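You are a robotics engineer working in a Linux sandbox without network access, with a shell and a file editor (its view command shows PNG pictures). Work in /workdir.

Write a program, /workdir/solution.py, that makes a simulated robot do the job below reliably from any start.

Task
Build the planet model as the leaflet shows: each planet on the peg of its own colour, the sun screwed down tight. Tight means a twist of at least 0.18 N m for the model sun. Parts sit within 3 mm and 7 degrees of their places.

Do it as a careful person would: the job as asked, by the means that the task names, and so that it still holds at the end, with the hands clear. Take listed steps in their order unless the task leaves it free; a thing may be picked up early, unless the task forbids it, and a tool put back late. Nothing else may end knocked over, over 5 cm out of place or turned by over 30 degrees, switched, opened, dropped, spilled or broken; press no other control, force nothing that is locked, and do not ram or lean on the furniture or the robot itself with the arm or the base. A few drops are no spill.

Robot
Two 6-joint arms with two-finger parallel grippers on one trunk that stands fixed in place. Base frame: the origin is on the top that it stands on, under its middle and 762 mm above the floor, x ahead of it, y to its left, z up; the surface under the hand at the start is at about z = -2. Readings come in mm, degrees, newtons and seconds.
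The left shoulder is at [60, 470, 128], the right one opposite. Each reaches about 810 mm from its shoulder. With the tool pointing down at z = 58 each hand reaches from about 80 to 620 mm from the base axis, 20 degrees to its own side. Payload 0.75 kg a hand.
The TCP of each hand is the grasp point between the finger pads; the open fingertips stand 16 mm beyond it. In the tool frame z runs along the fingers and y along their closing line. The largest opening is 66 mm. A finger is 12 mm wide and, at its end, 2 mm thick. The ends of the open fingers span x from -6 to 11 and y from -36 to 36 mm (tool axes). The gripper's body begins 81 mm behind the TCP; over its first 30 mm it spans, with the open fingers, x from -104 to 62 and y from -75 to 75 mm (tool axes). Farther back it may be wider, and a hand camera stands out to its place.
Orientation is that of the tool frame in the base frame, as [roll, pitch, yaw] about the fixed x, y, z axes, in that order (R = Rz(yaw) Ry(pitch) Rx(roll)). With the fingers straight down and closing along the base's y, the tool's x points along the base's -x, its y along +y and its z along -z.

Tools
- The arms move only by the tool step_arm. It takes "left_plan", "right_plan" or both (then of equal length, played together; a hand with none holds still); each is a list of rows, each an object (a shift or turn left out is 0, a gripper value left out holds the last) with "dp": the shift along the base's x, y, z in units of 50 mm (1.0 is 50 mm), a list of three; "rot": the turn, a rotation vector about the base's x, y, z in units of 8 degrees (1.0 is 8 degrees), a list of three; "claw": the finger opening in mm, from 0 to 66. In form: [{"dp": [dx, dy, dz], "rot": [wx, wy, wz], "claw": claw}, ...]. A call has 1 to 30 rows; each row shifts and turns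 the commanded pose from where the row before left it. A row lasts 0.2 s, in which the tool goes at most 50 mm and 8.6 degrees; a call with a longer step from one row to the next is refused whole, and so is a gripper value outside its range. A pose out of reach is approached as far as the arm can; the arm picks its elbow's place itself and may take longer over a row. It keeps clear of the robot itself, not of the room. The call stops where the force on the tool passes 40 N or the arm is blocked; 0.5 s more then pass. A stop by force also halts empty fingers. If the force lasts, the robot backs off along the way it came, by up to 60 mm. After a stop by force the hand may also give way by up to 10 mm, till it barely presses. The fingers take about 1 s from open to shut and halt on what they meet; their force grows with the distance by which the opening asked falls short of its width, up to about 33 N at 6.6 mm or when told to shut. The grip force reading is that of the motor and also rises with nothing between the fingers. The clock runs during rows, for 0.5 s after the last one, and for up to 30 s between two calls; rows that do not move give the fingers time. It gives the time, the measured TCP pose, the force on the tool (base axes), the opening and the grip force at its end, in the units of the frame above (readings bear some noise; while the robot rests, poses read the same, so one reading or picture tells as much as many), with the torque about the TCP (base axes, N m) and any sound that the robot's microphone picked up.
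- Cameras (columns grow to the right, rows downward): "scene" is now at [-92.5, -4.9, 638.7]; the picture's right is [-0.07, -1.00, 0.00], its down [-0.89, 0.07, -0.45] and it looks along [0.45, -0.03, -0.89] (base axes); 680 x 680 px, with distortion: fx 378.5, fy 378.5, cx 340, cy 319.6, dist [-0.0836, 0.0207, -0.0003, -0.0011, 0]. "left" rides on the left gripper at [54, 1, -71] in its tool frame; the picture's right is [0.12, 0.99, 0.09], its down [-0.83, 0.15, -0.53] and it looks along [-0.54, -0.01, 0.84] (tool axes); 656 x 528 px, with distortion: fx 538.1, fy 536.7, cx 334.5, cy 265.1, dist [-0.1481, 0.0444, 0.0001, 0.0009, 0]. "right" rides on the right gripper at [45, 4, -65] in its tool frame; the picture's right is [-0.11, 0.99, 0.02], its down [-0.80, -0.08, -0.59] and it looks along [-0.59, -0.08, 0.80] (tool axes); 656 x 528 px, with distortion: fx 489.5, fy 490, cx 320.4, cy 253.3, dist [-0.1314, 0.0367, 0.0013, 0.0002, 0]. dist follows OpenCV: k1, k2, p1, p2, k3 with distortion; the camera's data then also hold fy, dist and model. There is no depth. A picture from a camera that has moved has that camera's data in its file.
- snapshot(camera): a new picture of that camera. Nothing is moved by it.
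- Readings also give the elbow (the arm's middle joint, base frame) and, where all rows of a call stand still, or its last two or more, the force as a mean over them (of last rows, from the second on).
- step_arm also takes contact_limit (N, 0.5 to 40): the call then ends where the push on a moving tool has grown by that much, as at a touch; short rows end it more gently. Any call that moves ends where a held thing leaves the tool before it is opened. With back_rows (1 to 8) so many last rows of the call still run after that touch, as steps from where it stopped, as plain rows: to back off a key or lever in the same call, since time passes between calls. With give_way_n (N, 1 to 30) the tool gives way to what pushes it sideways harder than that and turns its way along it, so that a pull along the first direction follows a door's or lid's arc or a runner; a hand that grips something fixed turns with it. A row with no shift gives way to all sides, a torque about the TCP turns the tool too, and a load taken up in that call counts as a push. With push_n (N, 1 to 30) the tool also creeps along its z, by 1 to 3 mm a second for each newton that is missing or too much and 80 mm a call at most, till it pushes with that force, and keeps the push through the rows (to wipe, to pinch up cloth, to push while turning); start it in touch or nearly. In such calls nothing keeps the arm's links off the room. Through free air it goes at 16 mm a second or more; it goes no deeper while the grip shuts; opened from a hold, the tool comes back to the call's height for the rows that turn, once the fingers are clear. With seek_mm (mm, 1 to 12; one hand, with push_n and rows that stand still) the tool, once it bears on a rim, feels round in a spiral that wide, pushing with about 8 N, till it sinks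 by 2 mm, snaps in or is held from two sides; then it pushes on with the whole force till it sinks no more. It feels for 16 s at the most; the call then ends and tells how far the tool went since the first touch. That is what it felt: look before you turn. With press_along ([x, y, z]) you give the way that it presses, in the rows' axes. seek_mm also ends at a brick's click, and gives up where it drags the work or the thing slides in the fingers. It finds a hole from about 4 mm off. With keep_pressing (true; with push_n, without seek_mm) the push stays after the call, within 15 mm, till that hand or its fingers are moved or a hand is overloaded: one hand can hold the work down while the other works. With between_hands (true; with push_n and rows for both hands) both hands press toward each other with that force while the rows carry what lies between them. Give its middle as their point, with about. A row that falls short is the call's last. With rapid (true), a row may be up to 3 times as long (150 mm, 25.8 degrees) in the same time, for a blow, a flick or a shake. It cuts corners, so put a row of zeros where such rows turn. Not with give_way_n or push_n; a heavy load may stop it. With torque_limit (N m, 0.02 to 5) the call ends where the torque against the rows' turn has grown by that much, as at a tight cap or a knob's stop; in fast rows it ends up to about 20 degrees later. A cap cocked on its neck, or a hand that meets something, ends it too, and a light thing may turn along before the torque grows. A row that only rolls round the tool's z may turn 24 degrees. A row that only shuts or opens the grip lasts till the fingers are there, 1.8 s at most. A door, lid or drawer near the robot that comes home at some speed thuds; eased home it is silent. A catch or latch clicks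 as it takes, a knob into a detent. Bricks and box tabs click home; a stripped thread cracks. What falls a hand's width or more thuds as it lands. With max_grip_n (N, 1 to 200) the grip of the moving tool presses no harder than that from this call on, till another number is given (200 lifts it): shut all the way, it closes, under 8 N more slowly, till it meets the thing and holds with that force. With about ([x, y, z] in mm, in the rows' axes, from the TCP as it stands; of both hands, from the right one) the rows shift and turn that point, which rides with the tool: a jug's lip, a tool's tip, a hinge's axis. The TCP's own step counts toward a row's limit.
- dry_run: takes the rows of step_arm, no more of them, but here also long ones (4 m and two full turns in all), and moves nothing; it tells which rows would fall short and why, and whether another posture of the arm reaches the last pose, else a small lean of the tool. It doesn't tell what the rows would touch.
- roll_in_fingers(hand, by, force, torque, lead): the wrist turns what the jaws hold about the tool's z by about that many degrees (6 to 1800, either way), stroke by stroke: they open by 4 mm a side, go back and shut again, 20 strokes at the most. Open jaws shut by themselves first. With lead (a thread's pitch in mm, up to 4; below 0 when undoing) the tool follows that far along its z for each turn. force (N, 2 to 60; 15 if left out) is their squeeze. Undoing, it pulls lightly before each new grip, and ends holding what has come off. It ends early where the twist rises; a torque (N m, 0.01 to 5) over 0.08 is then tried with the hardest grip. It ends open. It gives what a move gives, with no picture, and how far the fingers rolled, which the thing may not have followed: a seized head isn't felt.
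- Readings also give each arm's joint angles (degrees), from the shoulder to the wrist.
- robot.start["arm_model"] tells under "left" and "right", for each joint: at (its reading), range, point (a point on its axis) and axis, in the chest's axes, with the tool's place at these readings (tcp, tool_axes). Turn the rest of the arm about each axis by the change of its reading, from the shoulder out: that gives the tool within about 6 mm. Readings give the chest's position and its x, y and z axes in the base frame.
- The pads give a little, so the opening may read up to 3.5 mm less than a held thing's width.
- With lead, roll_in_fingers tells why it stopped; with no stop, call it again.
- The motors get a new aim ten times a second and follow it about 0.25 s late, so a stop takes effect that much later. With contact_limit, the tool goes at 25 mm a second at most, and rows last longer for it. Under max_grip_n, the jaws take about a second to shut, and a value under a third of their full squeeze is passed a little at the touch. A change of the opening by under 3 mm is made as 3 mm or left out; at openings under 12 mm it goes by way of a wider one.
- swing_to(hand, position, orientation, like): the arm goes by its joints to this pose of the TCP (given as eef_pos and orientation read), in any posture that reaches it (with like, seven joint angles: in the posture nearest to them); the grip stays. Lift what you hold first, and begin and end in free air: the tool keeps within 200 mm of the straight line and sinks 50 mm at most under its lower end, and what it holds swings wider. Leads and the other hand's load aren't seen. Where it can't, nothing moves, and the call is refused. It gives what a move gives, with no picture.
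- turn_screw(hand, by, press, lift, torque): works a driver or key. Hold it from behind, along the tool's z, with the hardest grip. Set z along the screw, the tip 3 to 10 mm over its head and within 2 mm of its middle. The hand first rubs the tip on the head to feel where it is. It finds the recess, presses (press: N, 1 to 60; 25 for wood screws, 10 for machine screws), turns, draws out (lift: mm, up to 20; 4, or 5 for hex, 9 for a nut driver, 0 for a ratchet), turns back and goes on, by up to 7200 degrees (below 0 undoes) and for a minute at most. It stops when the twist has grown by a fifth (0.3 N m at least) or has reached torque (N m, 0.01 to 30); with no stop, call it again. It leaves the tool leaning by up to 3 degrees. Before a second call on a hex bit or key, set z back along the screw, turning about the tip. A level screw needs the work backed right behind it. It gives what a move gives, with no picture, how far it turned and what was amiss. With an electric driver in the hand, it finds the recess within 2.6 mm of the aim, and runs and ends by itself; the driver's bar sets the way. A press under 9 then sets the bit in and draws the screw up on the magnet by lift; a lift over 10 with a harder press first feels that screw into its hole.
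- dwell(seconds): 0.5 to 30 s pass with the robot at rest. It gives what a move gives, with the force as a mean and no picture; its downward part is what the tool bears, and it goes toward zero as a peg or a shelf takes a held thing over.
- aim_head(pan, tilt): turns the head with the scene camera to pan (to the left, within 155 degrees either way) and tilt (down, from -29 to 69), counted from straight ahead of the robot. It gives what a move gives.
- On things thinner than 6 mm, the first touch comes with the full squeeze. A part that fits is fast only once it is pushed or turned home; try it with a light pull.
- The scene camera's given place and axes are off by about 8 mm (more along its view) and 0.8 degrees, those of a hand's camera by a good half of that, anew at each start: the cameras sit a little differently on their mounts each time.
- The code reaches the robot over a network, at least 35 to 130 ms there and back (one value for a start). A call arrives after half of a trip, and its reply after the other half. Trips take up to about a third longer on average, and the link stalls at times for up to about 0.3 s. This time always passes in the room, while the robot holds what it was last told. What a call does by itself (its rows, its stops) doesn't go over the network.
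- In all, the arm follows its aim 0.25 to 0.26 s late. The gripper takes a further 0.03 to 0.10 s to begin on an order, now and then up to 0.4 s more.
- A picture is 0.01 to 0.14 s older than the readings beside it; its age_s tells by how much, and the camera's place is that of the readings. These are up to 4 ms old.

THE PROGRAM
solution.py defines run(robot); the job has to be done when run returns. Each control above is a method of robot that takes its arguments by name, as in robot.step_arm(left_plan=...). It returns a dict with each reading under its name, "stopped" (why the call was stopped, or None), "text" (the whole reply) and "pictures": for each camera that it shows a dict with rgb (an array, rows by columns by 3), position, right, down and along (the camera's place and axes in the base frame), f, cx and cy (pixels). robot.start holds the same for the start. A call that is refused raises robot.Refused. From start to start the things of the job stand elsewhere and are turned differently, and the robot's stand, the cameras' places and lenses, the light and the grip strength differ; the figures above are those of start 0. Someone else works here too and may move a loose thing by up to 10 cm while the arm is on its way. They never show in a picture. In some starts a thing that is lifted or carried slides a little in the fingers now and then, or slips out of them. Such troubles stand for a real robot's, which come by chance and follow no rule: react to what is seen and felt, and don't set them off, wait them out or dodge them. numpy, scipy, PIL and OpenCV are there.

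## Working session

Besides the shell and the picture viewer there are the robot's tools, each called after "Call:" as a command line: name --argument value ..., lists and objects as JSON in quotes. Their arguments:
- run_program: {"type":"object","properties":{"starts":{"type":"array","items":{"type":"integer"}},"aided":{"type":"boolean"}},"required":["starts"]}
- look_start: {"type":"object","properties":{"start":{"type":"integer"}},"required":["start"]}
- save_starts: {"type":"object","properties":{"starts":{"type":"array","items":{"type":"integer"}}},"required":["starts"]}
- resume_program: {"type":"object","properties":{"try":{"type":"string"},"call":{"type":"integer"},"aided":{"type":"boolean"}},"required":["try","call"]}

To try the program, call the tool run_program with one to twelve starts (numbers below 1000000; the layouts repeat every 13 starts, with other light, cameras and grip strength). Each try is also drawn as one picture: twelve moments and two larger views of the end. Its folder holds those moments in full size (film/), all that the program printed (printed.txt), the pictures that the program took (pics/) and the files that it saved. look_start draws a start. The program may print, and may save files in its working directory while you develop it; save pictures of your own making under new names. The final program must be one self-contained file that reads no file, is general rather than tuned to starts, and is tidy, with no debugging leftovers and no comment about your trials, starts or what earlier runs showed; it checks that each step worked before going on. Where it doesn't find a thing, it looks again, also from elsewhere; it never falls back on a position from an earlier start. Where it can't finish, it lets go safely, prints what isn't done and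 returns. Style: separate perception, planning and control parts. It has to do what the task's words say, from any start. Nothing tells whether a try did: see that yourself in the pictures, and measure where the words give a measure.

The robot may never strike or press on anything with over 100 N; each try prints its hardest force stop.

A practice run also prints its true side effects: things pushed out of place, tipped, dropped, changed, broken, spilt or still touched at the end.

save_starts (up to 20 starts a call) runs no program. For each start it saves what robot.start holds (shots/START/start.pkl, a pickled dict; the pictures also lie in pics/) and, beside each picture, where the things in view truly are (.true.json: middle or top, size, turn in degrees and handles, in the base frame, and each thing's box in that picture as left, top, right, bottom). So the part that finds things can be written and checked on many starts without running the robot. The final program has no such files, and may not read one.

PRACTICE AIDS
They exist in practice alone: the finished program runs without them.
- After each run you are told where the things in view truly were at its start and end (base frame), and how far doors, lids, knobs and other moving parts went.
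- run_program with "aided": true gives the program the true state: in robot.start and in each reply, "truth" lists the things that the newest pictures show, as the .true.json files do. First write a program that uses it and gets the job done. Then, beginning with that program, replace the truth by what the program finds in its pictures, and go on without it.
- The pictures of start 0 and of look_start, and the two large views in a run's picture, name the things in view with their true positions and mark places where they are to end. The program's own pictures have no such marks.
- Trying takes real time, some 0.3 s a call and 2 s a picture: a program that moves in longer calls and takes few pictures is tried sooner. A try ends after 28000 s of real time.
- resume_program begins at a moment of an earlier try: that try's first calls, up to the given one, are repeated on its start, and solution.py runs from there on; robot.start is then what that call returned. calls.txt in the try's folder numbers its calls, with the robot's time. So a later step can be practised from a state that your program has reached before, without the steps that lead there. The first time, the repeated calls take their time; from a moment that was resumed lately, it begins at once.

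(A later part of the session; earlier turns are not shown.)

```bash
cd /workdir && cat dev/src/e_hand.py
```

```text
# ======================================================================================
# Control
# ======================================================================================

class Trouble(Exception):
    """A step did not work out."""


class Hand:
    """One arm with its gripper and camera. Poses given to it and by it are true ones, as far as calibrated.

    A joint moves only once its motor's aim leads it by more than its friction allows. The hand keeps track of
    the aim and adds the needed lead to each move.
    """

    FRICTION = np.radians([0.155, 0.28, 0.43, 0.14, 0.19, 0.12])
    FRICTION_PER_LOAD = np.radians([0, 0.074, 0, 0, 0, 0])
    DROOP_PER_LOAD = np.radians([0, 0.15, 0.12, 0, 0, 0])
    SCATTER = np.radians(0.12) * np.vstack([np.random.default_rng(0).normal(size=(24, 6)) * side for side in (-1, 1)])

    def __init__(self, robot, side):
        self.robot, self.side = robot, side
        self.chain = Chain(robot.start['arm_model'][side], robot.start['chest position'])
        self.part = self.held = None        # what the hand holds, and its pose in the tool
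        self._read(robot.start)
        self.aim = self.q
        self.pressing = 0.0                 # how far below the tool its command lies while something bears it
        self.picture = robot.start['pictures'].get(side) or robot.snapshot(camera=side)['pictures'][side]
        self.calibration = Calibration(self.chain, inverse(self.chain.forward(self.q)) @ stated_pose(self.picture))

    def _read(self, reply):
        stated = pose(reply[self.side + '_eef_pos'],
                      Rotation.from_euler('xyz', reply[self.side + '_orientation'], degrees=True).as_matrix())
        q = np.radians(np.delete(reply[self.side + '_joint angles'], 2))
        noise = np.r_[0.1, 0.1, 0.1, np.radians([0.05, 0.05, 0.05])]
        rates = np.vstack([self.chain.jacobian(q, stated[:3, 3]) / noise[:, None], np.eye(6) / np.radians(0.04)])
        miss = np.r_[twist_between(self.chain.forward(q), stated) / noise, np.zeros(6)]
        self.q = q + np.linalg.lstsq(rates, miss, rcond=None)[0]
        self.opening = reply[self.side + '_gripper_width']
        self.lift = reply.get(self.side + '_mean force', reply[self.side + '_force'])[2]
        self.twist = -stated[:3, 2] @ reply[self.side + '_ft_torque']

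    @property
    def tool(self):
        return self.calibration.tool(self.q)

    @property
    def load(self):
        """The solids of what the hand holds."""
        return placed(self.part.shape, self.tool @ self.held) if self.part else []

    @property
    def mouth(self):
        """Where the hole in the underside of the held part is, in the tool's axes."""
        return carry(self.held, -self.part.foot * UP)

    def camera(self, opening=None):
        """The hand's camera in the tool's axes, with the fingers in its picture if their opening is given."""
        return Camera(self.picture, self.calibration.mount, None if opening is None else pose(), opening)

    def look(self):
        picture = self.robot.snapshot(camera=self.side)['pictures'][self.side]
        return View(picture, self.calibration.camera(self.q), self.tool, self.opening)

    def reaches(self, tool, spare=3.0):
        return self.calibration.readings_for(tool, spare) is not None

    def joints_for(self, tool):
        q = self.calibration.readings_for(tool, 1.5)
        if q is None:
            raise Trouble(f'the {self.side} hand cannot reach {np.round(tool[:3, 3])}')
        return q

    def _friction(self, q):
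        return self.FRICTION + self.FRICTION_PER_LOAD * np.abs(self.chain.gravity(q))

    def _droop(self, q):
        return self.DROOP_PER_LOAD * self.chain.gravity(q)

    def _step(self, rows, expected_stop=None, **options):
        """Plays rows and says whether all were played; any stop but the expected kind is trouble."""
        for first in range(0, len(rows), 30):
            try:
                reply = self.robot.step_arm(**{self.side + '_plan': rows[first:first + 30]}, **options)
            except self.robot.Refused as refusal:
                raise Trouble(f'a move of the {self.side} hand was refused: {refusal}') from None
            self._read(reply)
            if reply['stopped']:
                self.aim = self.q + self._droop(self.q)
                if expected_stop and expected_stop in reply['stopped']:
                    return False
                raise Trouble(reply['stopped'])
        return True

    def follow(self, path, claw=None, free=True):
        """Runs through a list of joint readings, one row each; free says that nothing will hold the tool back."""
        aims, anchor, expected, way = [self.aim], self.q, self.q, np.zeros(6)
        for q in path:
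            moving = np.abs(q - anchor) > np.radians(0.08)
            way = np.where(moving, np.sign(q - anchor), way)
            anchor = np.where(moving, q, anchor)
            friction = self._friction(q)
            aims.append(q + way * friction)
            expected = np.clip(expected, aims[-1] - friction, aims[-1] + friction)
        rows = []
        for a, b in itertools.pairwise(self.chain.forward(q - self._droop(q)) for q in aims):
            twist = twist_between(a, b) / np.repeat([50.0, np.radians(8)], 3)
            count = int(max(np.linalg.norm(twist[:3]), np.linalg.norm(twist[3:]))) + 1
            rows += [{'dp': list(twist[:3] / count), 'rot': list(twist[3:] / count)} for _ in range(count)]
        if claw is not None:
            rows[0]['claw'] = float(claw)
        self.pressing = 0.0
        self._step(rows + [{}])
        surprise = (self.q - expected) * free
        self.aim = aims[-1] + surprise - 0.5 * np.clip(surprise, -0.007, 0.007)
        if np.abs(surprise).max() > np.radians(4):
            self.aim = self.q + self._droop(self.q)
            raise Trouble(f'the {self.side} hand fell short of its goal')

    def slide(self, *goals, step=15.0, free=True):
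        """Goes straight to one pose after the other, by step mm or a third as many degrees a row."""
        path = []
        for start, goal in itertools.pairwise([self.tool, *goals]):
            twist = twist_between(start, goal)
            count = int(max(np.linalg.norm(twist[:3]), 3 * np.degrees(np.linalg.norm(twist[3:]))) / step) + 1
            path += [self.joints_for(nudged(start, twist * k / count)) for k in range(1, count + 1)]
        self.follow(path, free=free)

    def nudge(self, *shifts, point=(0, 0, 0)):
        """Shifts a point that rides with the tool by rows that do not turn, which is the arm's finest move.

        The rows are chosen to miss least on average, which leaves joints at rest that need not move.
        """
        q, friction, stated = self.q, self._friction(self.q), self.chain.forward(self.q)
        per_mm = np.linalg.inv(self.chain.jacobian(q, stated[:3, 3]))[:, :3]
        rates = self.chain.jacobian(q, carry(stated, point))[:3]

        def outcome(aim):
            return (0.98 * (np.clip(q, aim - friction, aim + friction) - q) + 0.02 * (aim - self.aim)) @ rates.T

        def misses(order):
            miss = outcome(aim + per_mm @ order + self.SCATTER) - wanted
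            return np.r_[miss[:, :2].ravel() / len(miss) ** 0.5, 0.6 * miss[:, 2].mean(), 0.03 * (order - shift)]

        rows, aim, wanted = [], self.aim, outcome(self.aim)
        for shift in shifts:
            wanted = wanted + shift
            start = min(shift + grid(*[(-4, 4, 5)] * 3), key=lambda order: np.sum(misses(order) ** 2))
            order = least_squares(misses, start).x
            aim = aim + per_mm @ order
            count = int(np.linalg.norm(order) / 4) + 1
            rows += [{'dp': list(order / 50 / count)}] * count
        self._step(rows + [{}] * 3)
        lag = (rates @ (self.q - q) - outcome(aim))[2]
        self.aim, self.pressing = aim, lag if lag + self.lift / 2 > 2.5 else 0.0
        if not self.pressing:
            moved = np.abs(self.q - q) > np.radians(0.1)
            ahead = np.where(moved & (len(shifts) == 1), np.sign(self.q - q), np.clip((aim - self.q) / friction, -1, 1))
            self.aim = self.q + ahead * friction

    def bring(self, point, target):
        """Nudges a point that rides with the tool to a target and gives how far it is then off to the side."""
        self.nudge(target - carry(self.tool, point), point=point)
        dbg('   bring', target - carry(self.tool, point))
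        if self.lift > 8:
            raise Trouble(f'the {self.side} hand has met something')
        return np.linalg.norm((target - carry(self.tool, point))[:2])

    def lower(self, way, point=(0, 0, 0)):
        """Goes down till something bears the tool, which is expected after way mm; False if nothing does."""
        floor = self.tool[2, 3] - way
        for _ in range(20):
            self.nudge(-np.clip(self.tool[2, 3] - self.pressing - floor + 2, 2, 6) * UP, point=point)
            dbg('   lower', round(self.tool[2, 3] - floor, 1), 'press', round(self.pressing, 1), self.lift)
            if self.pressing + self.lift / 2 > 5:
                return True
            if self.tool[2, 3] < floor - 3.5:
                break
        return False

    @property
    def roll_angle(self):
        """The last joint's angle in degrees, counted the way that a screw is tightened."""
        return np.degrees(self.chain.sense * self.q[5])

    def roll(self, degrees, step=22.0, **options):
        """Turns the last joint, step degrees a row; False if a limit on the torque ended that."""
        count = int(abs(degrees) / step) + 1
        axis = self.chain.forward(self.aim - self._droop(self.aim))[:3, 2]
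        self.aim = self.aim + np.eye(6)[5] * self.chain.sense * np.radians(degrees)
        return self._step([{'rot': list(axis * degrees / count / 8)}] * count + [{}], 'torque', **options)

    def set_fingers(self, opening):
        self._step([{'claw': float(np.clip(opening, 0, 66))}, {}, {}])
        if opening:
            self.aim = np.clip(self.aim, self.q - self._friction(self.q), self.q + self._friction(self.q))
```

```bash
cd /workdir && sed -n 1,300p dev/src/f_job.py
```

```text
class Crew:
    """The two hands; only one of them at a time leaves its own side of the bench."""

    def __init__(self, robot, bench):
        self.robot, self.bench = robot, bench
        self.hands = self.left, self.right = Hand(robot, 'left'), Hand(robot, 'right')
        self.out = list(self.hands)

    @property
    def holder(self):
        return next((hand for hand in self.hands if hand.part), None)

    @property
    def free(self):
        """The empty hands, first the one that is out."""
        return sorted((hand for hand in self.hands if not hand.part), key=lambda hand: hand not in self.out)

    def park(self, but=None):
        for hand in [hand for hand in self.out if hand is not but]:
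            tool = pose([280, 0.96 * hand.chain.shoulder[1], 230], tool_rot(0))
            hand.follow(route(hand, hand.joints_for(tool), self.bench))
            self.out.remove(hand)

    def go(self, hand, tool, claw=None):
        self.park(but=hand)
        self.out = [hand]
        hand.follow(route(hand, hand.joints_for(tool), self.bench), claw)

    def view_of(self, hand, target, heading=0, pitch=-12, roll=0, distance=320):
        """A hand's picture of the target, or None if it can't get there."""
        tool = aimed_at(hand, target, heading, pitch, roll, distance)
        if tool is None:
            return None
        q = lifted_clear(hand, hand.joints_for(tool), self.bench.solids(), self.bench.table + 100, 25)
        self.go(hand, hand.calibration.tool(q), None if hand.part else 66)
        return hand.look()

    def overviews(self):
        """Pictures from the head, turned further and further round, with both hands out of the way."""
        self.park()
        yield View(self.robot.snapshot(camera='scene')['pictures']['scene'])
        for pan, tilt in ((0, 55), (-25, 60), (25, 60)):
            self.robot.aim_head(pan=pan, tilt=tilt)
            yield View(self.robot.snapshot(camera='scene')['pictures']['scene'])


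class Scout:
    """Moves the cameras to find things."""

    # Heading, pitch, roll and distance of the views that calibrate a hand.
    STAR_VIEWS = ((0, 5, 0, 300), (-65, 0, 0, 240), (-30, -15, 0, 230), (0, 0, 20, 250),
                  (65, 0, 0, 240), (30, -15, 0, 230), (0, 0, -20, 250), (0, 20, 0, 300))

    def __init__(self, crew):
        self.crew, self.bench = crew, crew.bench

    def get_bearings(self):
        """Finds the base and the trays roughly."""
        guesses = {'left': Tray(pose([320, 200, 0]), 242, 19), 'right': Tray(pose([320, -360, 0]), 234, 12)}
        for view in self.crew.overviews():
            trays = {side: spot_tray([view], guess, 140, 36, 21) for side, guess in guesses.items()}
            base = spot_base(view, self.bench.table)
            if base is not None and all(trays.values()):
                self.bench.base, self.bench.trays = pose(base, rot_z(-np.pi / 2)), trays
                return
        raise Trouble('the base and the two trays are not all in sight')

    def _glance_at_base(self):
        for view in self.crew.overviews():
            base = spot_base(view, self.bench.table)
            if base is not None:
                self.bench.base = pose(base, self.bench.base[:3, :3])
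                return
        raise Trouble('the base is not in sight')

    def calibrate(self, hand, scale_spread):
        """Calibrates a hand on the base's stars and gives the views that it took."""
        bench, sightings, views, blind = self.bench, [], [], 0
        for manner in self.STAR_VIEWS * 4:
            view = self.crew.view_of(hand, bench.base[:3, 3] + 10 * UP, *manner)
            found = view and locate_by_stars(view, bench.kit, bench.base, (50, 1))
            blind = 0 if found else blind + 1
            if not found:
                if blind % 3 == 0:
                    self._glance_at_base()
                continue
            if np.linalg.norm((found[0] - bench.base)[:2, 3]) > 30:
                sightings, views = [], []
            bench.base = levelled(found[0])
            sightings.append((hand.q, inverse(view.camera) @ found[0]))
            views.append(view)
            if len(sightings) < len(self.STAR_VIEWS):
                continue
            calibration, base, factor, misses = fit_calibration(hand.calibration, sightings, scale_spread)
            dbg('calib', hand.side, misses, show(base), factor * bench.kit.scale, np.degrees(calibration.values[:10]))
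            if misses.max() < 1.1:
                hand.calibration, bench.base, bench.kit = calibration, base, Kit(factor * bench.kit.scale)
                for view, (q, _) in zip(views, sightings):
                    view.camera = calibration.camera(q)
                return views
            worst = 0 if misses.argmax() < 3 else misses.argmax()
            del sightings[worst], views[worst]
        raise Trouble(f'the {hand.side} hand could not be calibrated')

    def measure_tray(self, side, views):
        guess = self.bench.trays[side]
        guess.place[2, 3] = self.bench.table
        self.bench.trays[side] = spot_tray(views, guess, 45, 4, 21) or guess
        dbg('tray', side, show(self.bench.trays[side].place), self.bench.trays[side].length, 'was', show(guess.place))

    def find_model(self):
        """Finds the model anew, first where it was and then round about."""
        bench = self.bench
        for hand in self.crew.free:
            for aside, heading in zip([0, 0, 0, *90 * round_about(4)], itertools.cycle((0, 50, -50))):
                view = self.crew.view_of(hand, bench.base[:3, 3] + [aside.real, aside.imag, 0], heading, -12, 0, 300)
                if view and bench.find_model(view):
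                    dbg('found model', show(bench.base), truth('base'))
                    return
            if not bench.mounted:
                self._glance_at_base()
        raise Trouble('the model cannot be made out')

    def _spot(self, view, kind, decoys=()):
        parts = [part for part in self.bench.kit.parts.values()
                 if part.kind == kind and part.name not in self.bench.mounted]
        found = SPOTTERS[kind](view, parts, self.bench.table, self.bench.solids() + list(decoys))
        dbg(*[note('spot ' + n, view, self.bench.kit.parts[n].shape, f, pose()) or '' for n, f in found.items()])
        return {name: fit for name, fit in found.items() if fit.pose[0, 3] < FAR_EDGE}

    def survey(self, hand, kinds):
        """Finds the tray on a hand's side and the parts of these kinds in it."""
        bench, views, seen = self.bench, [], []
        place = bench.trays[hand.side].place
        away = place[:3, 3] - hand.chain.shoulder
        heading = np.degrees(yaw_of(place) - np.arctan2(away[1], away[0]))
        wanted = {part.name for part in bench.kit.parts.values() if part.kind in kinds}
        for offset in ((20, 30, 15), (20, -30, 15), (-40, 0, 15), (70, 0, 15)):
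            view = self.crew.view_of(hand, carry(place, offset), heading)
            if view is None:
                continue
            views.append(view)
            for kind in {bench.kit.parts[name].kind for name in wanted}:
                seen += self._spot(view, kind).items()
            wanted -= {name for name, fit in seen if fit.support > 0.5}
            if len(views) > 1 and not wanted:
                break
        self.measure_tray(hand.side, views)
        for name, fit in sorted(seen, key=lambda item: -item[1].support):
            if bench.trays[hand.side].holds(fit.pose[:3, 3]):
                bench.loose.setdefault(name, fit.pose)

    def search(self, part, near):
        """Looks for a part: on its seat if it was last seen there, then further and further from that place."""
        bench = self.bench
        if np.linalg.norm((near - bench.seat_of(part)[:3, 3])[:2]) < 30 and self.look_at_seat(part):
            return
        near = np.array([min(near[0], FAR_EDGE - 50), near[1], bench.table + 15])
        spots = sorted(grid((30, FAR_EDGE - 50, 4), (-500, 340, 8), (near[2], near[2], 1)),
                       key=lambda spot: np.linalg.norm(spot - near))
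        decoys = []
        for spot, heading in zip([near] * 3 + spots, itertools.cycle((0, 55, -55))):
            hand = self.crew.left if spot[1] > (80 if part.kind == 'globe' else -100) else self.crew.right
            view = self.crew.view_of(hand, spot, heading)
            found = self._spot(view, part.kind, decoys) if view else {}
            fit = found.pop(part.name, None)
            bench.loose.update({name: other.pose for name, other in found.items() if other.support > 0.55})
            if fit and part.kind == 'globe':
                decoys += placed(part.shape[:1], fit.pose)
                fit = self._examine(hand, part, fit.pose[:3, 3])
            if fit:
                bench.loose[part.name] = fit.pose
                dbg('found', part.name, show(fit.pose), truth(part.name))
                return
        raise Trouble(f'the {part.name} is nowhere to be seen')

    def look_at_seat(self, part):
        """Whether a part is seen on its seat or on the way down to it."""
        for heading in (-40, 40):
            view = self.crew.view_of(self.crew.free[0], self.bench.seat_of(part)[:3, 3], heading, 5, 0, 230)
            if view and self.bench.track_model(view, [], 8) and self.bench.find_on_seat(view, part):
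                return True
        return False

    def _examine(self, hand, part, centre):
        """The fit of a globe from near views, or None if there is no such globe."""
        sightings = []
        for heading, pitch in ((-60, -5), (60, -5), (0, -25), (0, 15)):
            view = self.crew.view_of(hand, centre, heading, pitch, 0, 200)
            fit = view and self._spot(view, 'globe').get(part.name)
            if fit and np.linalg.norm(fit.pose[:3, 3] - centre) < 40:
                sightings.append((view, fit.pose[:3, 3]))
            if len(sightings) == 2:
                break
        if not sightings:
            return None
        fit = lie_of(part, sightings, self.bench.solids())
        note('lie ' + part.name, sightings[-1][0], part.shape, fit, pose(), tilt_of(fit.pose))
        return fit if fit.holds(0.58) else None

    def strays(self):
        """The mounted planets and ring that are not seen on their seats."""
        bench = self.bench
        self.find_model()
        fits = {name: [] for name in bench.mounted if bench.kit.parts[name].carrier != 'base'}
        for heading in (-55, 55):
            view = self.crew.view_of(self.crew.free[0], bench.base[:3, 3] + 60 * UP, heading, -5, 0, 290)
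            if view and bench.track_model(view, [], 10):
                for name in fits:
                    fits[name].append(bench.fit_on_seat(view, bench.kit.parts[name]))
        return [name for name, seen in fits.items()
                if any(fit.count > 60 for fit in seen) and not any(fit.holds(0.4) for fit in seen)]


class Fitter:
    """Takes parts and puts them in their places."""

    STROKE = 160.0          # how far the last joint turns to either side, in degrees
    TIGHT = 0.3             # N m; 0.18 at least is asked for

    def __init__(self, crew, scout):
        self.crew, self.scout, self.bench = crew, scout, crew.bench

    def _close_on(self, hand, part, grip):
        """Comes down to a grip from above and shuts the fingers on the part."""
        pads = np.array([3.0, 0, 10])
        hand.slide(raised(grip, 20), raised(grip, 8), step=12)
        for height in (3, 0):
            hand.bring(pads, carry(grip, pads) + height * UP)
        self._shut(hand, part)

    @staticmethod
    def _shut(hand, part):
        hand.set_fingers(0)
        dbg('gripped', hand.opening, part.width)
        if not 0.8 * part.width - 2.5 < hand.opening < part.width + 2:
            hand.set_fingers(opening_for(part))
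            raise Trouble(f'the fingers did not get hold of the {part.name}')

    def _let_go(self, hand, rise):
        """Eases off, opens the fingers and rises clear of the part."""
        part = hand.part
        self.bench.loose[part.name] = hand.tool @ hand.held
        if hand.pressing > 1:
            hand.nudge((hand.pressing - 1) * UP)
        hand.part = None
        hand.set_fingers(part.width + 9)
        hand.slide(raised(hand.tool, rise), step=10)

    def move_base(self):
        """Sets the base down where both hands can work on it."""
        bench, hand, part = self.bench, self.crew.right, self.bench.kit.parts['base']
        site = building_site(self.crew.hands, bench)
        transfer = plan_transfer(hand, part, [Goal(site, True)], bench)
        dbg('site', show(site), transfer.cost)
        if transfer.hand is None:
            raise Trouble('the base is out of reach')
        held = inverse(transfer.grip) @ bench.base
        self.crew.go(hand, stand_off(hand, raised(transfer.grip, 35), 30, bench), 30)
        if not bench.track_model(hand.look(), [], 7):
            raise Trouble('the base is not where it was')
        hand.slide(raised(bench.base @ inverse(held), 45))
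        self._close_on(hand, part, bench.base @ inverse(held))
        hand.slide(raised(hand.tool, 20), step=5, free=False)
        hand.slide(raised(transfer.release, 20), step=12, free=False)
        hand.slide(transfer.release, step=5, free=False)
        bench.base = site
        hand.set_fingers(30)
        hand.slide(raised(transfer.release, 60))
        self.scout.find_model()
        miss = twist_between(site, bench.base)
        if np.linalg.norm(miss[:2]) > 12 or abs(miss[5]) > 0.2 or tilt_of(bench.base) > 2.5:
            raise Trouble('the base did not come to rest where it should')

    def _goals(self, hand, part):
        goals = [Goal(self.bench.seat_of(part), True)]
        return goals + resting_places(hand, part, self.bench) if part.kind == 'globe' else goals

    def take(self, part):
        """Picks up a loose part and gives the hand that holds it."""
        bench = self.bench
        transfer = min((plan_transfer(hand, part, self._goals(hand, part), bench)
                        for hand in self.crew.hands), key=lambda transfer: transfer.cost)
        if transfer.cost > 90:
            raise Trouble(f'there is no way to get at the {part.name}')
        hand, held = transfer.hand, inverse(transfer.grip) @ bench.loose[part.name]
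        dbg('plan', hand.side, round(transfer.cost, 1), transfer.goal.penalty, manner(transfer.grip), manner(transfer.release))
        bench.mishaps.append(transfer.grip)
        self.crew.go(hand, stand_off(hand, transfer.grip, 85, bench), opening_for(part))
        self._track(hand, part, 18)
        hand.slide(stand_off(hand, bench.loose[part.name] @ inverse(held), 30 + part.foot / 2, bench))
        self._track(hand, part, 5)
        self._close_on(hand, part, bench.loose[part.name] @ inverse(held))
        bench.mishaps.pop()
        off_seat = bench.off_seat(part)[:3, 3]
        threaded = np.linalg.norm(off_seat[:2]) < 6
        hand.part, hand.held = part, inverse(hand.tool) @ bench.loose.pop(part.name)
        hand.slide(raised(hand.tool, max(30, threaded * (part.travel - off_seat[2] + 8))), step=8, free=not threaded)
```

```bash
cd /workdir && sed -n 300,600p dev/src/f_job.py
```

```text
        hand.slide(raised(hand.tool, max(30, threaded * (part.travel - off_seat[2] + 8))), step=8, free=not threaded)
        self._check_grip(hand, hand.look())
        return hand

    def _track(self, hand, part, reach):
        if not self.bench.track_loose(hand.look(), part, reach):
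            raise Trouble(f'the {part.name} is not as it was')

    @staticmethod
    def _check_grip(hand, view):
        fit = fit_in_fingers(view, hand.part, hand.held)
        if hand.opening < hand.part.width / 2 or not fit.holds(0.4):
            raise Trouble(f'the {hand.part.name} cannot be made out between the fingers')
        hand.held = inverse(hand.tool) @ fit.pose

    def deliver(self, hand):
        """Puts what a hand holds on its seat, or sets it down for a better grip."""
        bench, part = self.bench, hand.part
        options = [(*release_for(hand, part, hand.held, goal, bench), goal) for goal in self._goals(hand, part)]
        cost, release, goal = min(options, key=lambda option: option[0])
        dbg('deliver', round(cost, 1), goal.penalty, manner(release))
        if not np.isfinite(cost):
            raise Trouble(f'the {part.name} cannot be brought to its place as it is held')
        if not goal.final:
            self._set_down(hand, release)
            return
        bench.mishaps.append(release)
        self._thread(hand, release)
        self._let_go(hand, part.travel + 10)
        hand.slide(stand_off(hand, hand.tool, 25, bench))
        view = hand.look()
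        bench.track_model(view, [], 6)
        if not (bench.find_on_seat(view, part) or self.scout.look_at_seat(part)):
            raise Trouble(f'the {part.name} is not seen on its seat')
        dbg('RESULT', part.name, show(bench.off_seat(part)), truth(part.name), truth('base'))

    def lay_aside(self, hand):
        """Sets what a hand holds down on the free table."""
        options = [release_for(hand, hand.part, hand.held, goal, self.bench)
                   for goal in resting_places(hand, hand.part, self.bench)]
        self._set_down(hand, min(options, key=lambda option: option[0])[1])

    def _set_down(self, hand, release):
        self.crew.go(hand, raised(release, 30))
        hand.slide(raised(release, 10), step=8)
        hand.lower(8) or hand.lower(10)
        self._let_go(hand, 45)

    def _sight(self, hand, reach):
        """Measures the held part and its seat in one picture; gives the seat, or None if the model doesn't show."""
        view = hand.look()
        self._check_grip(hand, view)
        if self.bench.track_model(view, hand.load, reach):
            return self.bench.track_seat(view, hand.part, hand.load)
        return None

    def _thread(self, hand, release):
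        """Slides the held part onto its carrier as far as it goes."""
        part, aim = hand.part, Aim()
        self.crew.go(hand, vantage(hand, release, self.bench))
        self.bench.level_base()
        seat = self._sight(hand, 8)
        if seat is None:
            raise Trouble('the model is not where it was')
        for _ in range(10):
            spin = 0 if part.kind == 'arm' else yaw_of(inverse(seat) @ release @ hand.held)
            above = seat @ pose(part.travel * UP, rot_z(spin)) @ inverse(hand.held)
            if np.linalg.norm(twist_between(release, above)[3:5]) > np.radians(12):
                raise Trouble(f'the {part.name} has swung between the fingers')
            hand.slide(raised(above, 14), raised(above, 6), step=8)
            seat = next(T for T in (self._sight(hand, 3), seat) if T is not None)
            hover = carry(seat, (part.travel - part.foot) * UP + aim.best())
            hand.bring(hand.mouth, hover + 2.5 * UP)
            for _ in range(4):
                if hand.bring(hand.mouth, hover) < 0.45:
                    break
            dbg('hover', self._off_seat(hand, seat), 'aim', aim.best())
            tried = self._off_seat(hand, seat)
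            if self._sink(hand, seat):
                return
            aim.missed(tried)
            hand.nudge((hand.pressing + part.travel - self._off_seat(hand, seat)[2] + 4) * UP, point=hand.mouth)
        raise Trouble(f'the {part.name} does not go on')

    @staticmethod
    def _off_seat(hand, seat):
        """How far the underside of the held part is from its place."""
        return carry(inverse(seat) @ hand.tool, hand.mouth) + hand.part.foot * UP

    def _sink(self, hand, seat):
        """Lowers the held part, with a wiggle if it sticks on the way; False if it has not found its peg."""
        part = hand.part

        def height():
            return self._off_seat(hand, seat)[2]

        borne = hand.lower(2.5, hand.mouth) or hand.lower(height() - part.thread, hand.mouth)
        dbg('lowered', self._off_seat(hand, seat), 'of', part.travel, borne)
        if not borne or height() > part.travel - 5.5:
            return False
        for _ in range(2):
            if height() > part.thread + 1.8:
                ring = 2.2 * np.r_[0, round_about(6), 1, 0]
                hand.nudge(*np.diff(np.c_[ring.real, ring.imag, 0 * ring.real], axis=0), point=hand.mouth)
                hand.lower(height() - part.thread, hand.mouth)
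                dbg('wiggled', self._off_seat(hand, seat), hand.pressing)
        fit = fit_in_fingers(hand.look(), part, hand.held)
        if fit.holds(0.65, 70):
            hand.held = inverse(hand.tool) @ fit.pose
        dbg('checked', self._off_seat(hand, seat), tilt_of(hand.tool @ hand.held))
        return height() < part.travel - 5 and np.linalg.norm(self._off_seat(hand, seat)[:2]) < 5

    def _sight_ball(self, hand, part):
        view, at = hand.look(), self.bench.loose[part.name]
        start = best_twist(view, part.shape[:1], at, level_shifts(view, at, 8))
        fit = fit_shape(view, part.shape[:1], start, trust(4, 1), first_reach=12.0)
        note('ball', view, part.shape[:1], fit, at, fit.pose[:3, 3] - self.bench.seat_of(part)[:3, 3], truth('sun'), truth('base'))
        if not fit.holds():
            raise Trouble(f'the {part.name} has left its stud')
        self.bench.loose[part.name] = fit.pose
        return fit.pose[:3, 3]

    def screw(self, part):
        """Screws the sun, which stands on its stud, down tight; a push from above keeps the base from turning."""
        hand, middle = self.crew.free[0], np.array([0.0, 0.0, -2.0])

        def grip(centre):
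            away = centre - hand.chain.shoulder
            rot = tool_rot(np.degrees(np.arctan2(away[1], away[0])) + self.STROKE)
            return pose(centre - rot @ middle, rot)

        self.crew.go(hand, raised(grip(self.bench.loose[part.name][:3, 3]), 45), 66)
        centre = self._sight_ball(hand, part)
        self._close_on(hand, part, grip(centre))
        for _ in range(12):
            dbg('before', hand.roll_angle, hand.twist, force(hand), show(hand.tool))
            snug = not hand.roll(self.STROKE - hand.roll_angle, 11.1, torque_limit=0.12, push_n=6)
            dbg('after', hand.roll_angle, hand.twist, force(hand), show(hand.tool))
            tight = snug and self._tighten(hand)
            hand.set_fingers(66)
            dbg('opened', hand.roll_angle, hand.twist, force(hand), show(hand.tool))
            if tight:
                break
            hand.roll(-self.STROKE - hand.roll_angle)
            centre = np.r_[centre[:2], self._sight_ball(hand, part)[2]]
            hand.slide(raised(grip(centre), 8), grip(centre), step=8)
            hand.bring(middle, centre)
            self._shut(hand, part)
        else:
            raise Trouble('the sun does not come tight')
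        self._sight_ball(hand, part)
        hand.slide(raised(hand.tool, 55))

    def _tighten(self, hand):
        """Bears down on the sun and turns it in small steps; False if the wrist's end comes before it is tight."""
        twists = [0.0, 0.0]
        while hand.roll_angle < self.STROKE + 10:
            hand.roll(3, push_n=8)
            twists.append(hand.twist)
            dbg('tighten', hand.roll_angle, hand.twist, force(hand), show(hand.tool))
            if np.mean(twists[-3:]) > self.TIGHT:
                print(f'The sun is tight at {hand.twist:.2f} N m.')
                return True
        return False


class Job:
    """Goes through the leaflet's steps and deals with what goes wrong."""

    TRIES = 9

    def __init__(self, robot):
        self.bench = Bench()
        self.crew = Crew(robot, self.bench)
        self.scout = Scout(self.crew)
        self.fitter = Fitter(self.crew, self.scout)
        self.last_seen = {}

    def prepare(self):
        """Calibrates both hands into one frame, brings the base near and finds the parts."""
        bench, crew, scout = self.bench, self.crew, self.scout
        scout.get_bearings()
        views = scout.calibrate(crew.right, 0.03)
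        bench.table = bench.base[2, 3]
        scout.measure_tray('left', views)
        for tries_left in reversed(range(4)):
            try:
                self.fitter.move_base()
                break
            except Trouble as trouble:
                if not tries_left:
                    raise
                self._recover(trouble)
        scout.survey(crew.right, ['globe'])
        scout.find_model()
        by_right = levelled(bench.base)
        scout.calibrate(crew.left, 0.004)
        if np.linalg.norm((by_right - bench.base)[:3, 3]) > 20:
            by_left = bench.base
            crew.view_of(crew.right, by_left[:3, 3])
            scout.find_model()
            by_right, bench.base = levelled(bench.base), by_left
        by_right[2, 3] = bench.table
        crew.left.calibration.frame, bench.base = by_right @ inverse(bench.base), by_right
        scout.survey(crew.left, ['arm', 'ring'])

    def _lose(self, name):
        """Forgets where a part is, so that it will be searched for."""
        self.last_seen[name] = self.bench.pose_of(name)[:3, 3]
        self.bench.loose.pop(name, None)
        self.bench.mounted.pop(name, None)

    def _recover(self, trouble):
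        """Draws the working hand back, sees whether it still holds its part, and finds the model again."""
        print(f'Trying again: {trouble}.')
        dbg('TROUBLE', trouble)
        for hand in self.crew.out:
            if hand.part:
                hand.set_fingers(0)
                if hand.opening < 4:
                    self.last_seen[hand.part.name], hand.part = hand.tool[:3, 3], None
            if not hand.part:
                hand.set_fingers(hand.opening + 8)
            heights = np.linspace(max(self.bench.table + 180 - hand.tool[2, 3], 0), 0, 5, endpoint=False)
            top = next((raised(hand.tool, rise) for rise in heights if hand.reaches(raised(hand.tool, rise))), None)
            if top is not None:
                hand.slide(top, free=False)
        self.scout.find_model()

    def mount(self, name):
        """Mounts one part; gives up after some tries and then leaves the hands empty."""
        bench, crew, part = self.bench, self.crew, self.bench.kit.parts[name]
        tray = bench.trays['right' if part.kind == 'globe' else 'left']
        for tries in range(self.TRIES):
            try:
                if crew.holder and tries % 3 == 0:
                    self.fitter.lay_aside(crew.holder)
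                if not crew.holder and name not in bench.loose:
                    self.scout.search(part, self.last_seen.get(name, tray.place[:3, 3]))
                if not bench.is_on_seat(part):
                    self.fitter.deliver(crew.holder or self.fitter.take(part))
                if bench.is_on_seat(part):
                    self._secure(part)
                    return
            except Trouble as trouble:
                if name in bench.loose:
                    self._lose(name)
                self._recover(trouble)
        if crew.holder:
            self.fitter.lay_aside(crew.holder)

    def _secure(self, part):
        if part.thread:
            self.fitter.screw(part)
        self.bench.book(part)
        if part.thread:
            self.scout.find_model()

    def build(self):
        for _ in range(3):
            for name in self.to_do():
                if self.bench.kit.parts[name].carrier in ('base', *self.bench.mounted):
                    self.mount(name)
                if self.bench.kit.parts[name].carrier == 'base' and name not in self.bench.mounted:
                    return
            strays = self.scout.strays()
            for name in reversed(list(self.bench.mounted)):
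                if {name, self.bench.kit.parts[name].carrier} & set(strays):
                    self._lose(name)
            if not self.to_do():
                return

    def to_do(self):
        return [name for name in LEAFLET_ORDER if name not in self.bench.mounted]

    def finish(self):
        if self.crew.holder:
            self.fitter.lay_aside(self.crew.holder)
        self.crew.park()


def run(robot):
    job = Job(robot)
    try:
        job.prepare()
        job.build()
    except Trouble as trouble:
        print(f'Giving up: {trouble}.')
    try:
        job.finish()
    except Trouble as trouble:
        print(f'The hands are not clear: {trouble}.')
    print(f'Not done: {", ".join(job.to_do())}.' if job.to_do() else 'The planet model is built.')
```

```bash
cd /workdir && cat dev/src/c_view.py
```

```text
# ======================================================================================
# Perception
# ======================================================================================

class Camera:
    """A camera at one pose; that of a hand knows where the fingers are in its picture."""

    def __init__(self, picture, camera=None, tool=None, opening=None):
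        self.matrix = np.array([[picture['f'], 0, picture['cx']],
                                [0, picture.get('fy', picture['f']), picture['cy']], [0, 0, 1.0]])
        self.distortion = np.array(picture.get('dist', np.zeros(5)), float)
        self.camera = stated_pose(picture) if camera is None else camera
        self.tool, self.opening = tool, opening
        self.free = np.ones(np.shape(picture['rgb'])[:2], np.uint8)
        if tool is not None:
            self._mask_fingers()

    @property
    def eye(self):
        return self.camera[:3, 3]

    def _mask_fingers(self):
        for side in (-1, 1):
            sections = [finger_section(z, side, self.opening, 0.7) for z in np.linspace(FINGER_TIP + 0.7, -50, 12)]
            for near, far in zip(sections, sections[1:]):
                corners = self.project(carry(self.tool, np.vstack([near, far])))
                cv2.fillConvexPoly(self.free, cv2.convexHull(np.round(corners).astype(np.int32)), 0)
        self.free = cv2.erode(self.free, np.ones((5, 5), np.uint8))

    def project(self, points):
        local = (np.atleast_2d(points) - self.eye) @ self.camera[:3, :3]
        x, y = (local[:, :2] / np.maximum(local[:, 2:], 1.0)).T
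        k1, k2, p1, p2, k3 = self.distortion
        r2 = np.minimum(x * x + y * y, 3.0)
        radial = 1 + r2 * (k1 + r2 * (k2 + r2 * k3))
        bent = np.c_[x * radial + 2 * p1 * x * y + p2 * (r2 + 2 * x * x),
                     y * radial + 2 * p2 * x * y + p1 * (r2 + 2 * y * y)]
        pixels = bent * np.diag(self.matrix)[:2] + self.matrix[:2, 2]
        pixels[local[:, 2] < 1.0] = -1e4
        return np.clip(pixels, -1e4, 1e4)

    def rays(self, pixels):
        flat = cv2.undistortPointsIter(np.array(pixels, float).reshape(-1, 1, 2), self.matrix, self.distortion,
                                       None, None, (cv2.TERM_CRITERIA_COUNT, 20, 0)).reshape(-1, 2)
        return unit(np.c_[flat, np.ones(len(flat))] @ self.camera[:3, :3].T)

    def on_plane(self, pixels, height):
        rays = self.rays(pixels)
        return self.eye + rays * ((height - self.eye[2]) / np.minimum(rays[:, 2:], -0.02))

    def pixel_size(self, point):
        """How many mm a pixel spans at a point."""
        return np.linalg.norm(point - self.eye, axis=-1) / self.matrix[0, 0]

    def frames(self, pixels, border=3):
        """Which pixels lie in the picture."""
        return np.all((pixels >= border) & (pixels < np.array(self.free.shape[::-1]) - border - 1), axis=1)

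    def shows(self, pixels):
        """Which pixels lie in the picture and off the fingers."""
        u, v = np.clip(np.round(pixels), 0, np.array(self.free.shape[::-1]) - 1).astype(int).T
        return self.frames(pixels) & (self.free[v, u] > 0)

    def sees(self, points):
        """Which points lie in the picture and not behind a finger."""
        pixels = self.project(points)
        between = self.tool is not None and np.abs(carry(inverse(self.tool), points)[:, 1]) < self.opening / 2 - 1
        return self.shows(pixels) | (self.frames(pixels) & between)

    def pixel_rates(self, points, origin):
        """How the points' pixels change with a twist about origin: an array of n x 2 x 6."""
        here = self.project(points)
        by_shift = np.stack([(self.project(points + 0.01 * axis) - here) / 0.01 for axis in np.eye(3)], axis=2)
        return np.concatenate([by_shift, np.cross((points - origin)[:, None, :], by_shift)], axis=2)


class View(Camera):
    """One picture with its camera."""

    OPPONENTS = np.float32([[0.12, 0.23, 0.04], [0.45, -0.55, 0.1], [0.25, 0.4, -0.65]])

    def __init__(self, picture, camera=None, tool=None, opening=None):
        super().__init__(picture, camera, tool, opening)
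        self.rgb = np.asarray(picture['rgb'], np.uint8)
        self.features = cv2.GaussianBlur(self.rgb @ self.OPPONENTS.T, (0, 0), 0.9)

    @cached_property
    def tint(self):
        """Each pixel's colour against that of the wood in the picture, which takes out the camera's colour cast."""
        logs = np.log(cv2.GaussianBlur(self.rgb.astype(np.float32), (0, 0), 0.8) + 12)
        chroma = logs[..., ::2] - logs[..., 1:2]
        wood = (self.free > 0) & (chroma[..., 0] > chroma[..., 1] + 0.05) & (self.rgb[..., 1] > 60)
        return chroma - np.median(chroma[wood], axis=0) if wood.any() else chroma

    @cached_property
    def edges(self):
        return edge_field(self.features)

    def sample(self, image, pixels):
        """The image's values at an array of pixels with two leading axes."""
        pixels = np.asarray(pixels, np.float32)
        return cv2.remap(image, pixels[..., 0], pixels[..., 1], cv2.INTER_LINEAR, borderMode=cv2.BORDER_REPLICATE)


def stated_pose(picture):
    u, _, v = np.linalg.svd(np.c_[picture['right'], picture['down'], picture['along']])
    return pose(picture['position'], u @ v)


def doubled(directions):
    """Directions, given as complex numbers, as pairs in which opposite directions are the same."""
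    square = directions ** 2
    return np.stack([square.real, square.imag], axis=-1).astype(np.float32)


def edge_field(features):
    """The doubled direction across the edge at each pixel; its length nears 1 on clear edges."""
    field = doubled(cv2.Sobel(features, -1, 1, 0) + 1j * cv2.Sobel(features, -1, 0, 1)).sum(axis=2) / 64
    return field / (np.linalg.norm(field, axis=2, keepdims=True) + 2.0)


# ---- The stars on the base -----------------------------------------------------------

def blueness(rgb):
    red, _, blue = np.moveaxis(cv2.GaussianBlur(rgb.astype(np.float32), (0, 0), 0.8), 2, 0)
    return (blue - red) / (blue + red + 10)


def star_spots(view):
    """Light spots wholly surrounded by something bluer, as rows of column, row and area.

    Glare bleaches the base, so several levels of blueness are tried.
    """
    tint = blueness(view.rgb)
    rows, columns = tint.shape
    taken = np.zeros(tint.shape, bool)
    spots = []
    for level in (0.12, 0.2, 0.04, -0.04, -0.12):
        blue = tint > level
        _, labels, boxes, _ = cv2.connectedComponentsWithStats((~blue).astype(np.uint8))
        for index in np.flatnonzero((boxes[:, 4] >= 8) & (boxes[:, 4] <= 9000)):
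            left, top, width, height, _ = boxes[index]
            if min(left, top, columns - left - width, rows - top - height) < 4:
                continue
            window = np.s_[top - 4:top + height + 4, left - 4:left + width + 4]
            spot = (labels[window] == index).astype(np.uint8)
            near = cv2.dilate(spot, np.ones((5, 5))) > 0
            around = (cv2.dilate(spot, np.ones((9, 9))) > 0) & ~near & blue[window]
            if taken[window][spot > 0].any() or not around.any():
                continue
            red = view.rgb[window][..., 0].astype(float)
            dark, light = np.median(red[around]), np.percentile(red[spot > 0], 90)
            if light < 1.25 * dark + 20:
                continue
            weight = np.clip(((red - dark) / (light - dark) - 0.25) / 0.5, 0, 1) * near
            v, u = np.mgrid[window]
            spots.append((np.average(u, weights=weight), np.average(v, weights=weight), weight.sum()))
            taken[window] |= weight > 0.5
    return np.array(spots).reshape(-1, 3)


def match_stars(view, spots, stars, table, yaw):
    """A rough level pose of the base that lays its stars on the spots, or None."""
    if len(spots) < 5:
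        return None
    seen = view.on_plane(spots[np.argsort(-spots[:, 2])[:40], :2], table + stars[0, 2]) @ [1, 1j, 0]
    known = stars @ [1, 1j, 0]
    pairs = [(i, j) for i, j in itertools.combinations(range(min(len(seen), 18)), 2)
             if 25 < abs(seen[i] - seen[j]) < 135]
    if not pairs:
        return None
    i, j, a, b = np.array([pair + (a, b) for pair in pairs for a, b in itertools.permutations(range(16), 2)]).T
    turn = (seen[j] - seen[i]) / (known[b] - known[a])
    shift = seen[i] - turn * known[a]
    likely = (np.abs(np.abs(turn) - 1) < 0.17) & (np.abs(wrap(np.angle(turn) - yaw)) <= np.pi / 4 + 0.02)
    if not likely.any():
        return None
    turn, shift = turn[likely], shift[likely]
    misses = np.abs((turn[:, None] * known + shift[:, None])[:, :, None] - seen).min(axis=2)
    scores = np.exp(-(misses / 3) ** 2).sum(axis=1)
    best = scores.argmax()
    if scores[best] < 4.4:
        return None
    guess = turn[best] * known + shift[best]
    pixels = view.project(np.c_[guess.real, guess.imag, table + stars[:, 2]])
    return pose([shift[best].real, shift[best].imag, table], rot_z(np.angle(turn[best]))), pixels, misses[best] < 4


def locate_by_stars(view, kit, former, doubt):
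    """The base's pose and the number of stars that agree with it, or None.

    The base is level and as high as in its former pose; doubt gives how far (mm, radians) the view may belie
    that. Its pattern repeats every quarter turn, so the turn nearest to the former one is given.
    """
    spots = star_spots(view)
    rough = match_stars(view, spots, kit.stars, former[2, 3], yaw_of(former))
    if rough is None:
        return None
    start, pixels, used = rough
    prior = np.diag(1 / np.array([1e3, 1e3, doubt[0], doubt[1], doubt[1], 10.0]) ** 2)
    T = start
    for tolerance in (None, None, None, 6.0, 3.0, 1.5, 1.0, 0.7, 0.7):
        points = carry(T, kit.stars)
        expected = view.project(points)
        if tolerance is not None:
            pixels = expected
        distances = np.linalg.norm(pixels[:, None] - spots[None, :, :2], axis=2)
        weight = used * 1.0 if tolerance is None else 1 / (1 + (distances.min(axis=1) / tolerance) ** 4) ** 2
        miss = (spots[distances.argmin(axis=1), :2] - expected).ravel()
        rates = view.pixel_rates(points, T[:3, 3]).reshape(-1, 6)
        weighted = rates.T * np.repeat(weight, 2) / 0.15 ** 2
        T = nudged(T, np.linalg.solve(weighted @ rates + prior, weighted @ miss + prior @ twist_between(T, start)))
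    agreeing = int((distances.min(axis=1) < 0.8).sum())
    return (T, agreeing) if agreeing >= 5 else None


# ---- Calibration of a hand and its camera --------------------------------------------

class Calibration:
    """Relates an arm's joint readings to where its tool and camera truly are."""

    SPREAD = np.r_[np.radians([0.7, 1.0, 1.0, 2.5, 2.5, 2.5]),    # joint offsets
                   np.radians([0.05, 0.2, 0.15, 0.15]),           # sag of joints 2 to 5, per N m
                   4.0, 4.0, 5.0, np.radians([0.3, 0.3, 0.3])]    # the camera on its bracket

    def __init__(self, chain, stated_mount, values=None):
        self.chain = chain
        self.stated_mount = stated_mount
        self.values = np.zeros(len(self.SPREAD)) if values is None else values
        self.mount = nudged(stated_mount, self.values[10:])
        self.frame = pose()

    def error(self, q):
        return self.values[:6] + np.r_[0, self.values[6:10], 0] * self.chain.gravity(q)

    def tool(self, q):
        return self.frame @ self.chain.forward(q + self.error(q))

    def camera(self, q):
        return self.tool(q) @ self.mount

    def readings_for(self, tool, spare=3.0):
        """The joint readings at which the tool truly has this pose, or None if it can't."""
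        true = self.chain.backward(inverse(self.frame) @ tool, 0.5)
        if true is None:
            return None
        q = true - self.error(true - self.error(true))
        check = self.chain.backward(self.chain.forward(q), spare)
        return q if check is not None and np.allclose(check, q, atol=1e-3) else None


def fit_calibration(calibration, sightings, scale_spread):
    """Fits a calibration to sightings (joint readings, pose of the base in the camera) of the resting base.

    Gives the calibration, the base's pose, the factor on the kit's size and each sighting's miss in mm.
    """
    first = levelled(calibration.camera(sightings[-1][0]) @ sightings[-1][1])
    spread = np.r_[Calibration.SPREAD, 50.0, 50.0, 30.0, 1.0, scale_spread]
    noise = np.r_[0.35, 0.35, 0.35, np.radians([0.1, 0.1, 0.1])]

    def unpack(x):
        x = x * spread
        return (Calibration(calibration.chain, calibration.stated_mount, x[:16]),
                nudged(first, np.r_[x[16:19], 0, 0, x[19]]), 1 + x[20])

    def misses(x):
        trial, base, factor = unpack(x)
        return np.array([twist_between(base, trial.camera(q) @ pose(seen[:3, 3] * factor, seen[:3, :3]))
                         for q, seen in sightings])

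    best = least_squares(lambda x: np.r_[(misses(x) / noise).ravel(), x], np.zeros(len(spread)), method='lm').x
    return *unpack(best), np.linalg.norm(misses(best) / noise * noise[0], axis=1)


# ---- Fitting a shape to the edges in pictures ----------------------------------------

@dataclass
class Fit:
    pose: np.ndarray
    support: float          # the share of the visible outline that lies on an edge
    count: int              # how many outline points were visible

    def holds(self, support=0.6, count=25):
        return self.support >= support and self.count >= count

    def merit(self):
        return self.count * (self.support - 0.45)


def visible_outline(view, shape, T, others=()):
    """The shape's outline as far as the view shows it: points, their pixels and the pixels' normals."""
    eye = carry(inverse(T), view.eye)
    local, along = joined([solid.outline(eye) for solid in shape])
    points = carry(T, local)
    pixels = view.project(points)
    step = view.project(carry(T, local + 0.05 * along)) - pixels
    keep = view.sees(points)
    keep[keep] = ~hidden_by(shape, eye, local[keep], -0.15) & ~hidden_by(others, view.eye, points[keep], 0.5)
    return points[keep], pixels[keep], unit(np.c_[step[:, 1], -step[:, 0]])[keep]


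def edge_offsets(view, pixels, normals, reach):
    """For each pixel, the way along its normal to the likeliest edge, and how clear that edge is (0 to 1)."""
    steps = np.arange(-np.ceil(reach) - 2, np.ceil(reach) + 2.1, 0.5)
    line = pixels[:, None] + steps[:, None] * normals[:, None]
    aside = 1.2 * normals[:, None, ::-1] * [1, -1]
    profile = sum(view.sample(view.features, line + k * aside) for k in (-1, 0, 1)) / 3
    slope = np.linalg.norm(profile[:, 2:] - profile[:, :-2], axis=2)
    before, here, after = slope[:, :-2], slope[:, 1:-1], slope[:, 2:]
    clearness = here ** 2 / (here ** 2 + 1.5 ** 2) * ((here >= before) & (here > after))
    merit = clearness * here ** 0.3 * np.exp(-(steps[2:-2] / reach) ** 2)
    pick = np.arange(len(pixels)), merit.argmax(axis=1)
    bend = np.minimum(before[pick] - 2 * here[pick] + after[pick], -1e-6)
    return steps[2:-2][pick[1]] + np.clip(0.25 * (before[pick] - after[pick]) / bend, -0.5, 0.5), clearness[pick]


def twist_scores(view, shape, T, twists, others=()):
    """For each twist of the pose T, how well it lays the shape's outline on edges, up to 1."""
    points, _, normals = visible_outline(view, shape, T, others)
    if len(points) < 10:
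        return np.zeros(len(twists))
    thin = slice(None, None, 1 + len(points) // 250)
    moved = (points[thin] - T[:3, 3]) @ Rotation.from_rotvec(-twists[:, 3:]).as_matrix()
    pixels = view.project((moved + T[:3, 3] + twists[:, None, :3]).reshape(-1, 3)).reshape(len(twists), -1, 2)
    return (view.sample(view.edges, pixels) * doubled(normals[thin] @ [1, 1j])).sum(axis=2).mean(axis=1)


def best_twist(view, shape, T, twists, others=()):
    scores = twist_scores(view, shape, T, twists, others)
    return nudged(T, twists[scores.argmax()]) if scores.any() else T


def level_shifts(view, T, reach):
    """Twists that shift a pose level by up to reach mm, about two pixels apart."""
    count = min(2 * int(reach / view.pixel_size(T[:3, 3]) / 2) + 3, 61)
    shifts = grid((-reach, reach, count), (-reach, reach, count))
    shifts = shifts[np.linalg.norm(shifts, axis=1) <= reach]
    return np.c_[shifts, np.zeros((len(shifts), 4))]


def turns_about(axis, degrees, step=0.5):
    """Twists that turn a pose about an axis by up to so many degrees."""
    return np.outer(np.radians(np.arange(-degrees, degrees + 0.01, step)), np.r_[0, 0, 0, axis])


def trust(shifts, turns, axes=np.eye(3)):
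    """The information matrix of a pose that is in doubt by so many mm along and degrees about the given axes."""
    spread = np.r_[np.broadcast_to(shifts, 3), np.radians(np.broadcast_to(turns, 3))]
    both = np.kron(np.eye(2), axes)
    return both @ np.diag(spread ** -2.0) @ both.T


def fit_shape(view, shape, start, prior, others=(), first_reach=5.0):
    """Refines a shape's pose on the view's edges; prior is the trust in start, others are solids that may hide it."""
    T = start
    for reach in (first_reach, first_reach, 4.0, 3.0, 2.5, 2.0, 1.5, 1.5):
        points, pixels, normals = visible_outline(view, shape, T, others)
        if not len(points):
            return Fit(start, 0.0, 0)
        offsets, clearness = edge_offsets(view, pixels, normals, reach)
        rates = np.einsum('nk,nkj->nj', normals, view.pixel_rates(points, T[:3, 3]))
        weighted = rates.T * clearness / (1 + (offsets / (0.5 * reach)) ** 2) ** 2
        T = nudged(T, np.linalg.solve(prior + weighted @ rates, prior @ twist_between(T, start) + weighted @ offsets))
    field = view.sample(view.edges, (pixels + offsets[:, None] * normals)[None])[0]
    parallel = (field * doubled(normals @ [1, 1j])).sum(axis=1) > np.maximum(0.85 * np.linalg.norm(field, axis=1), 0.3)
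    return Fit(T, float(np.mean((np.abs(offsets) < 1.2) & parallel)), len(points))
```

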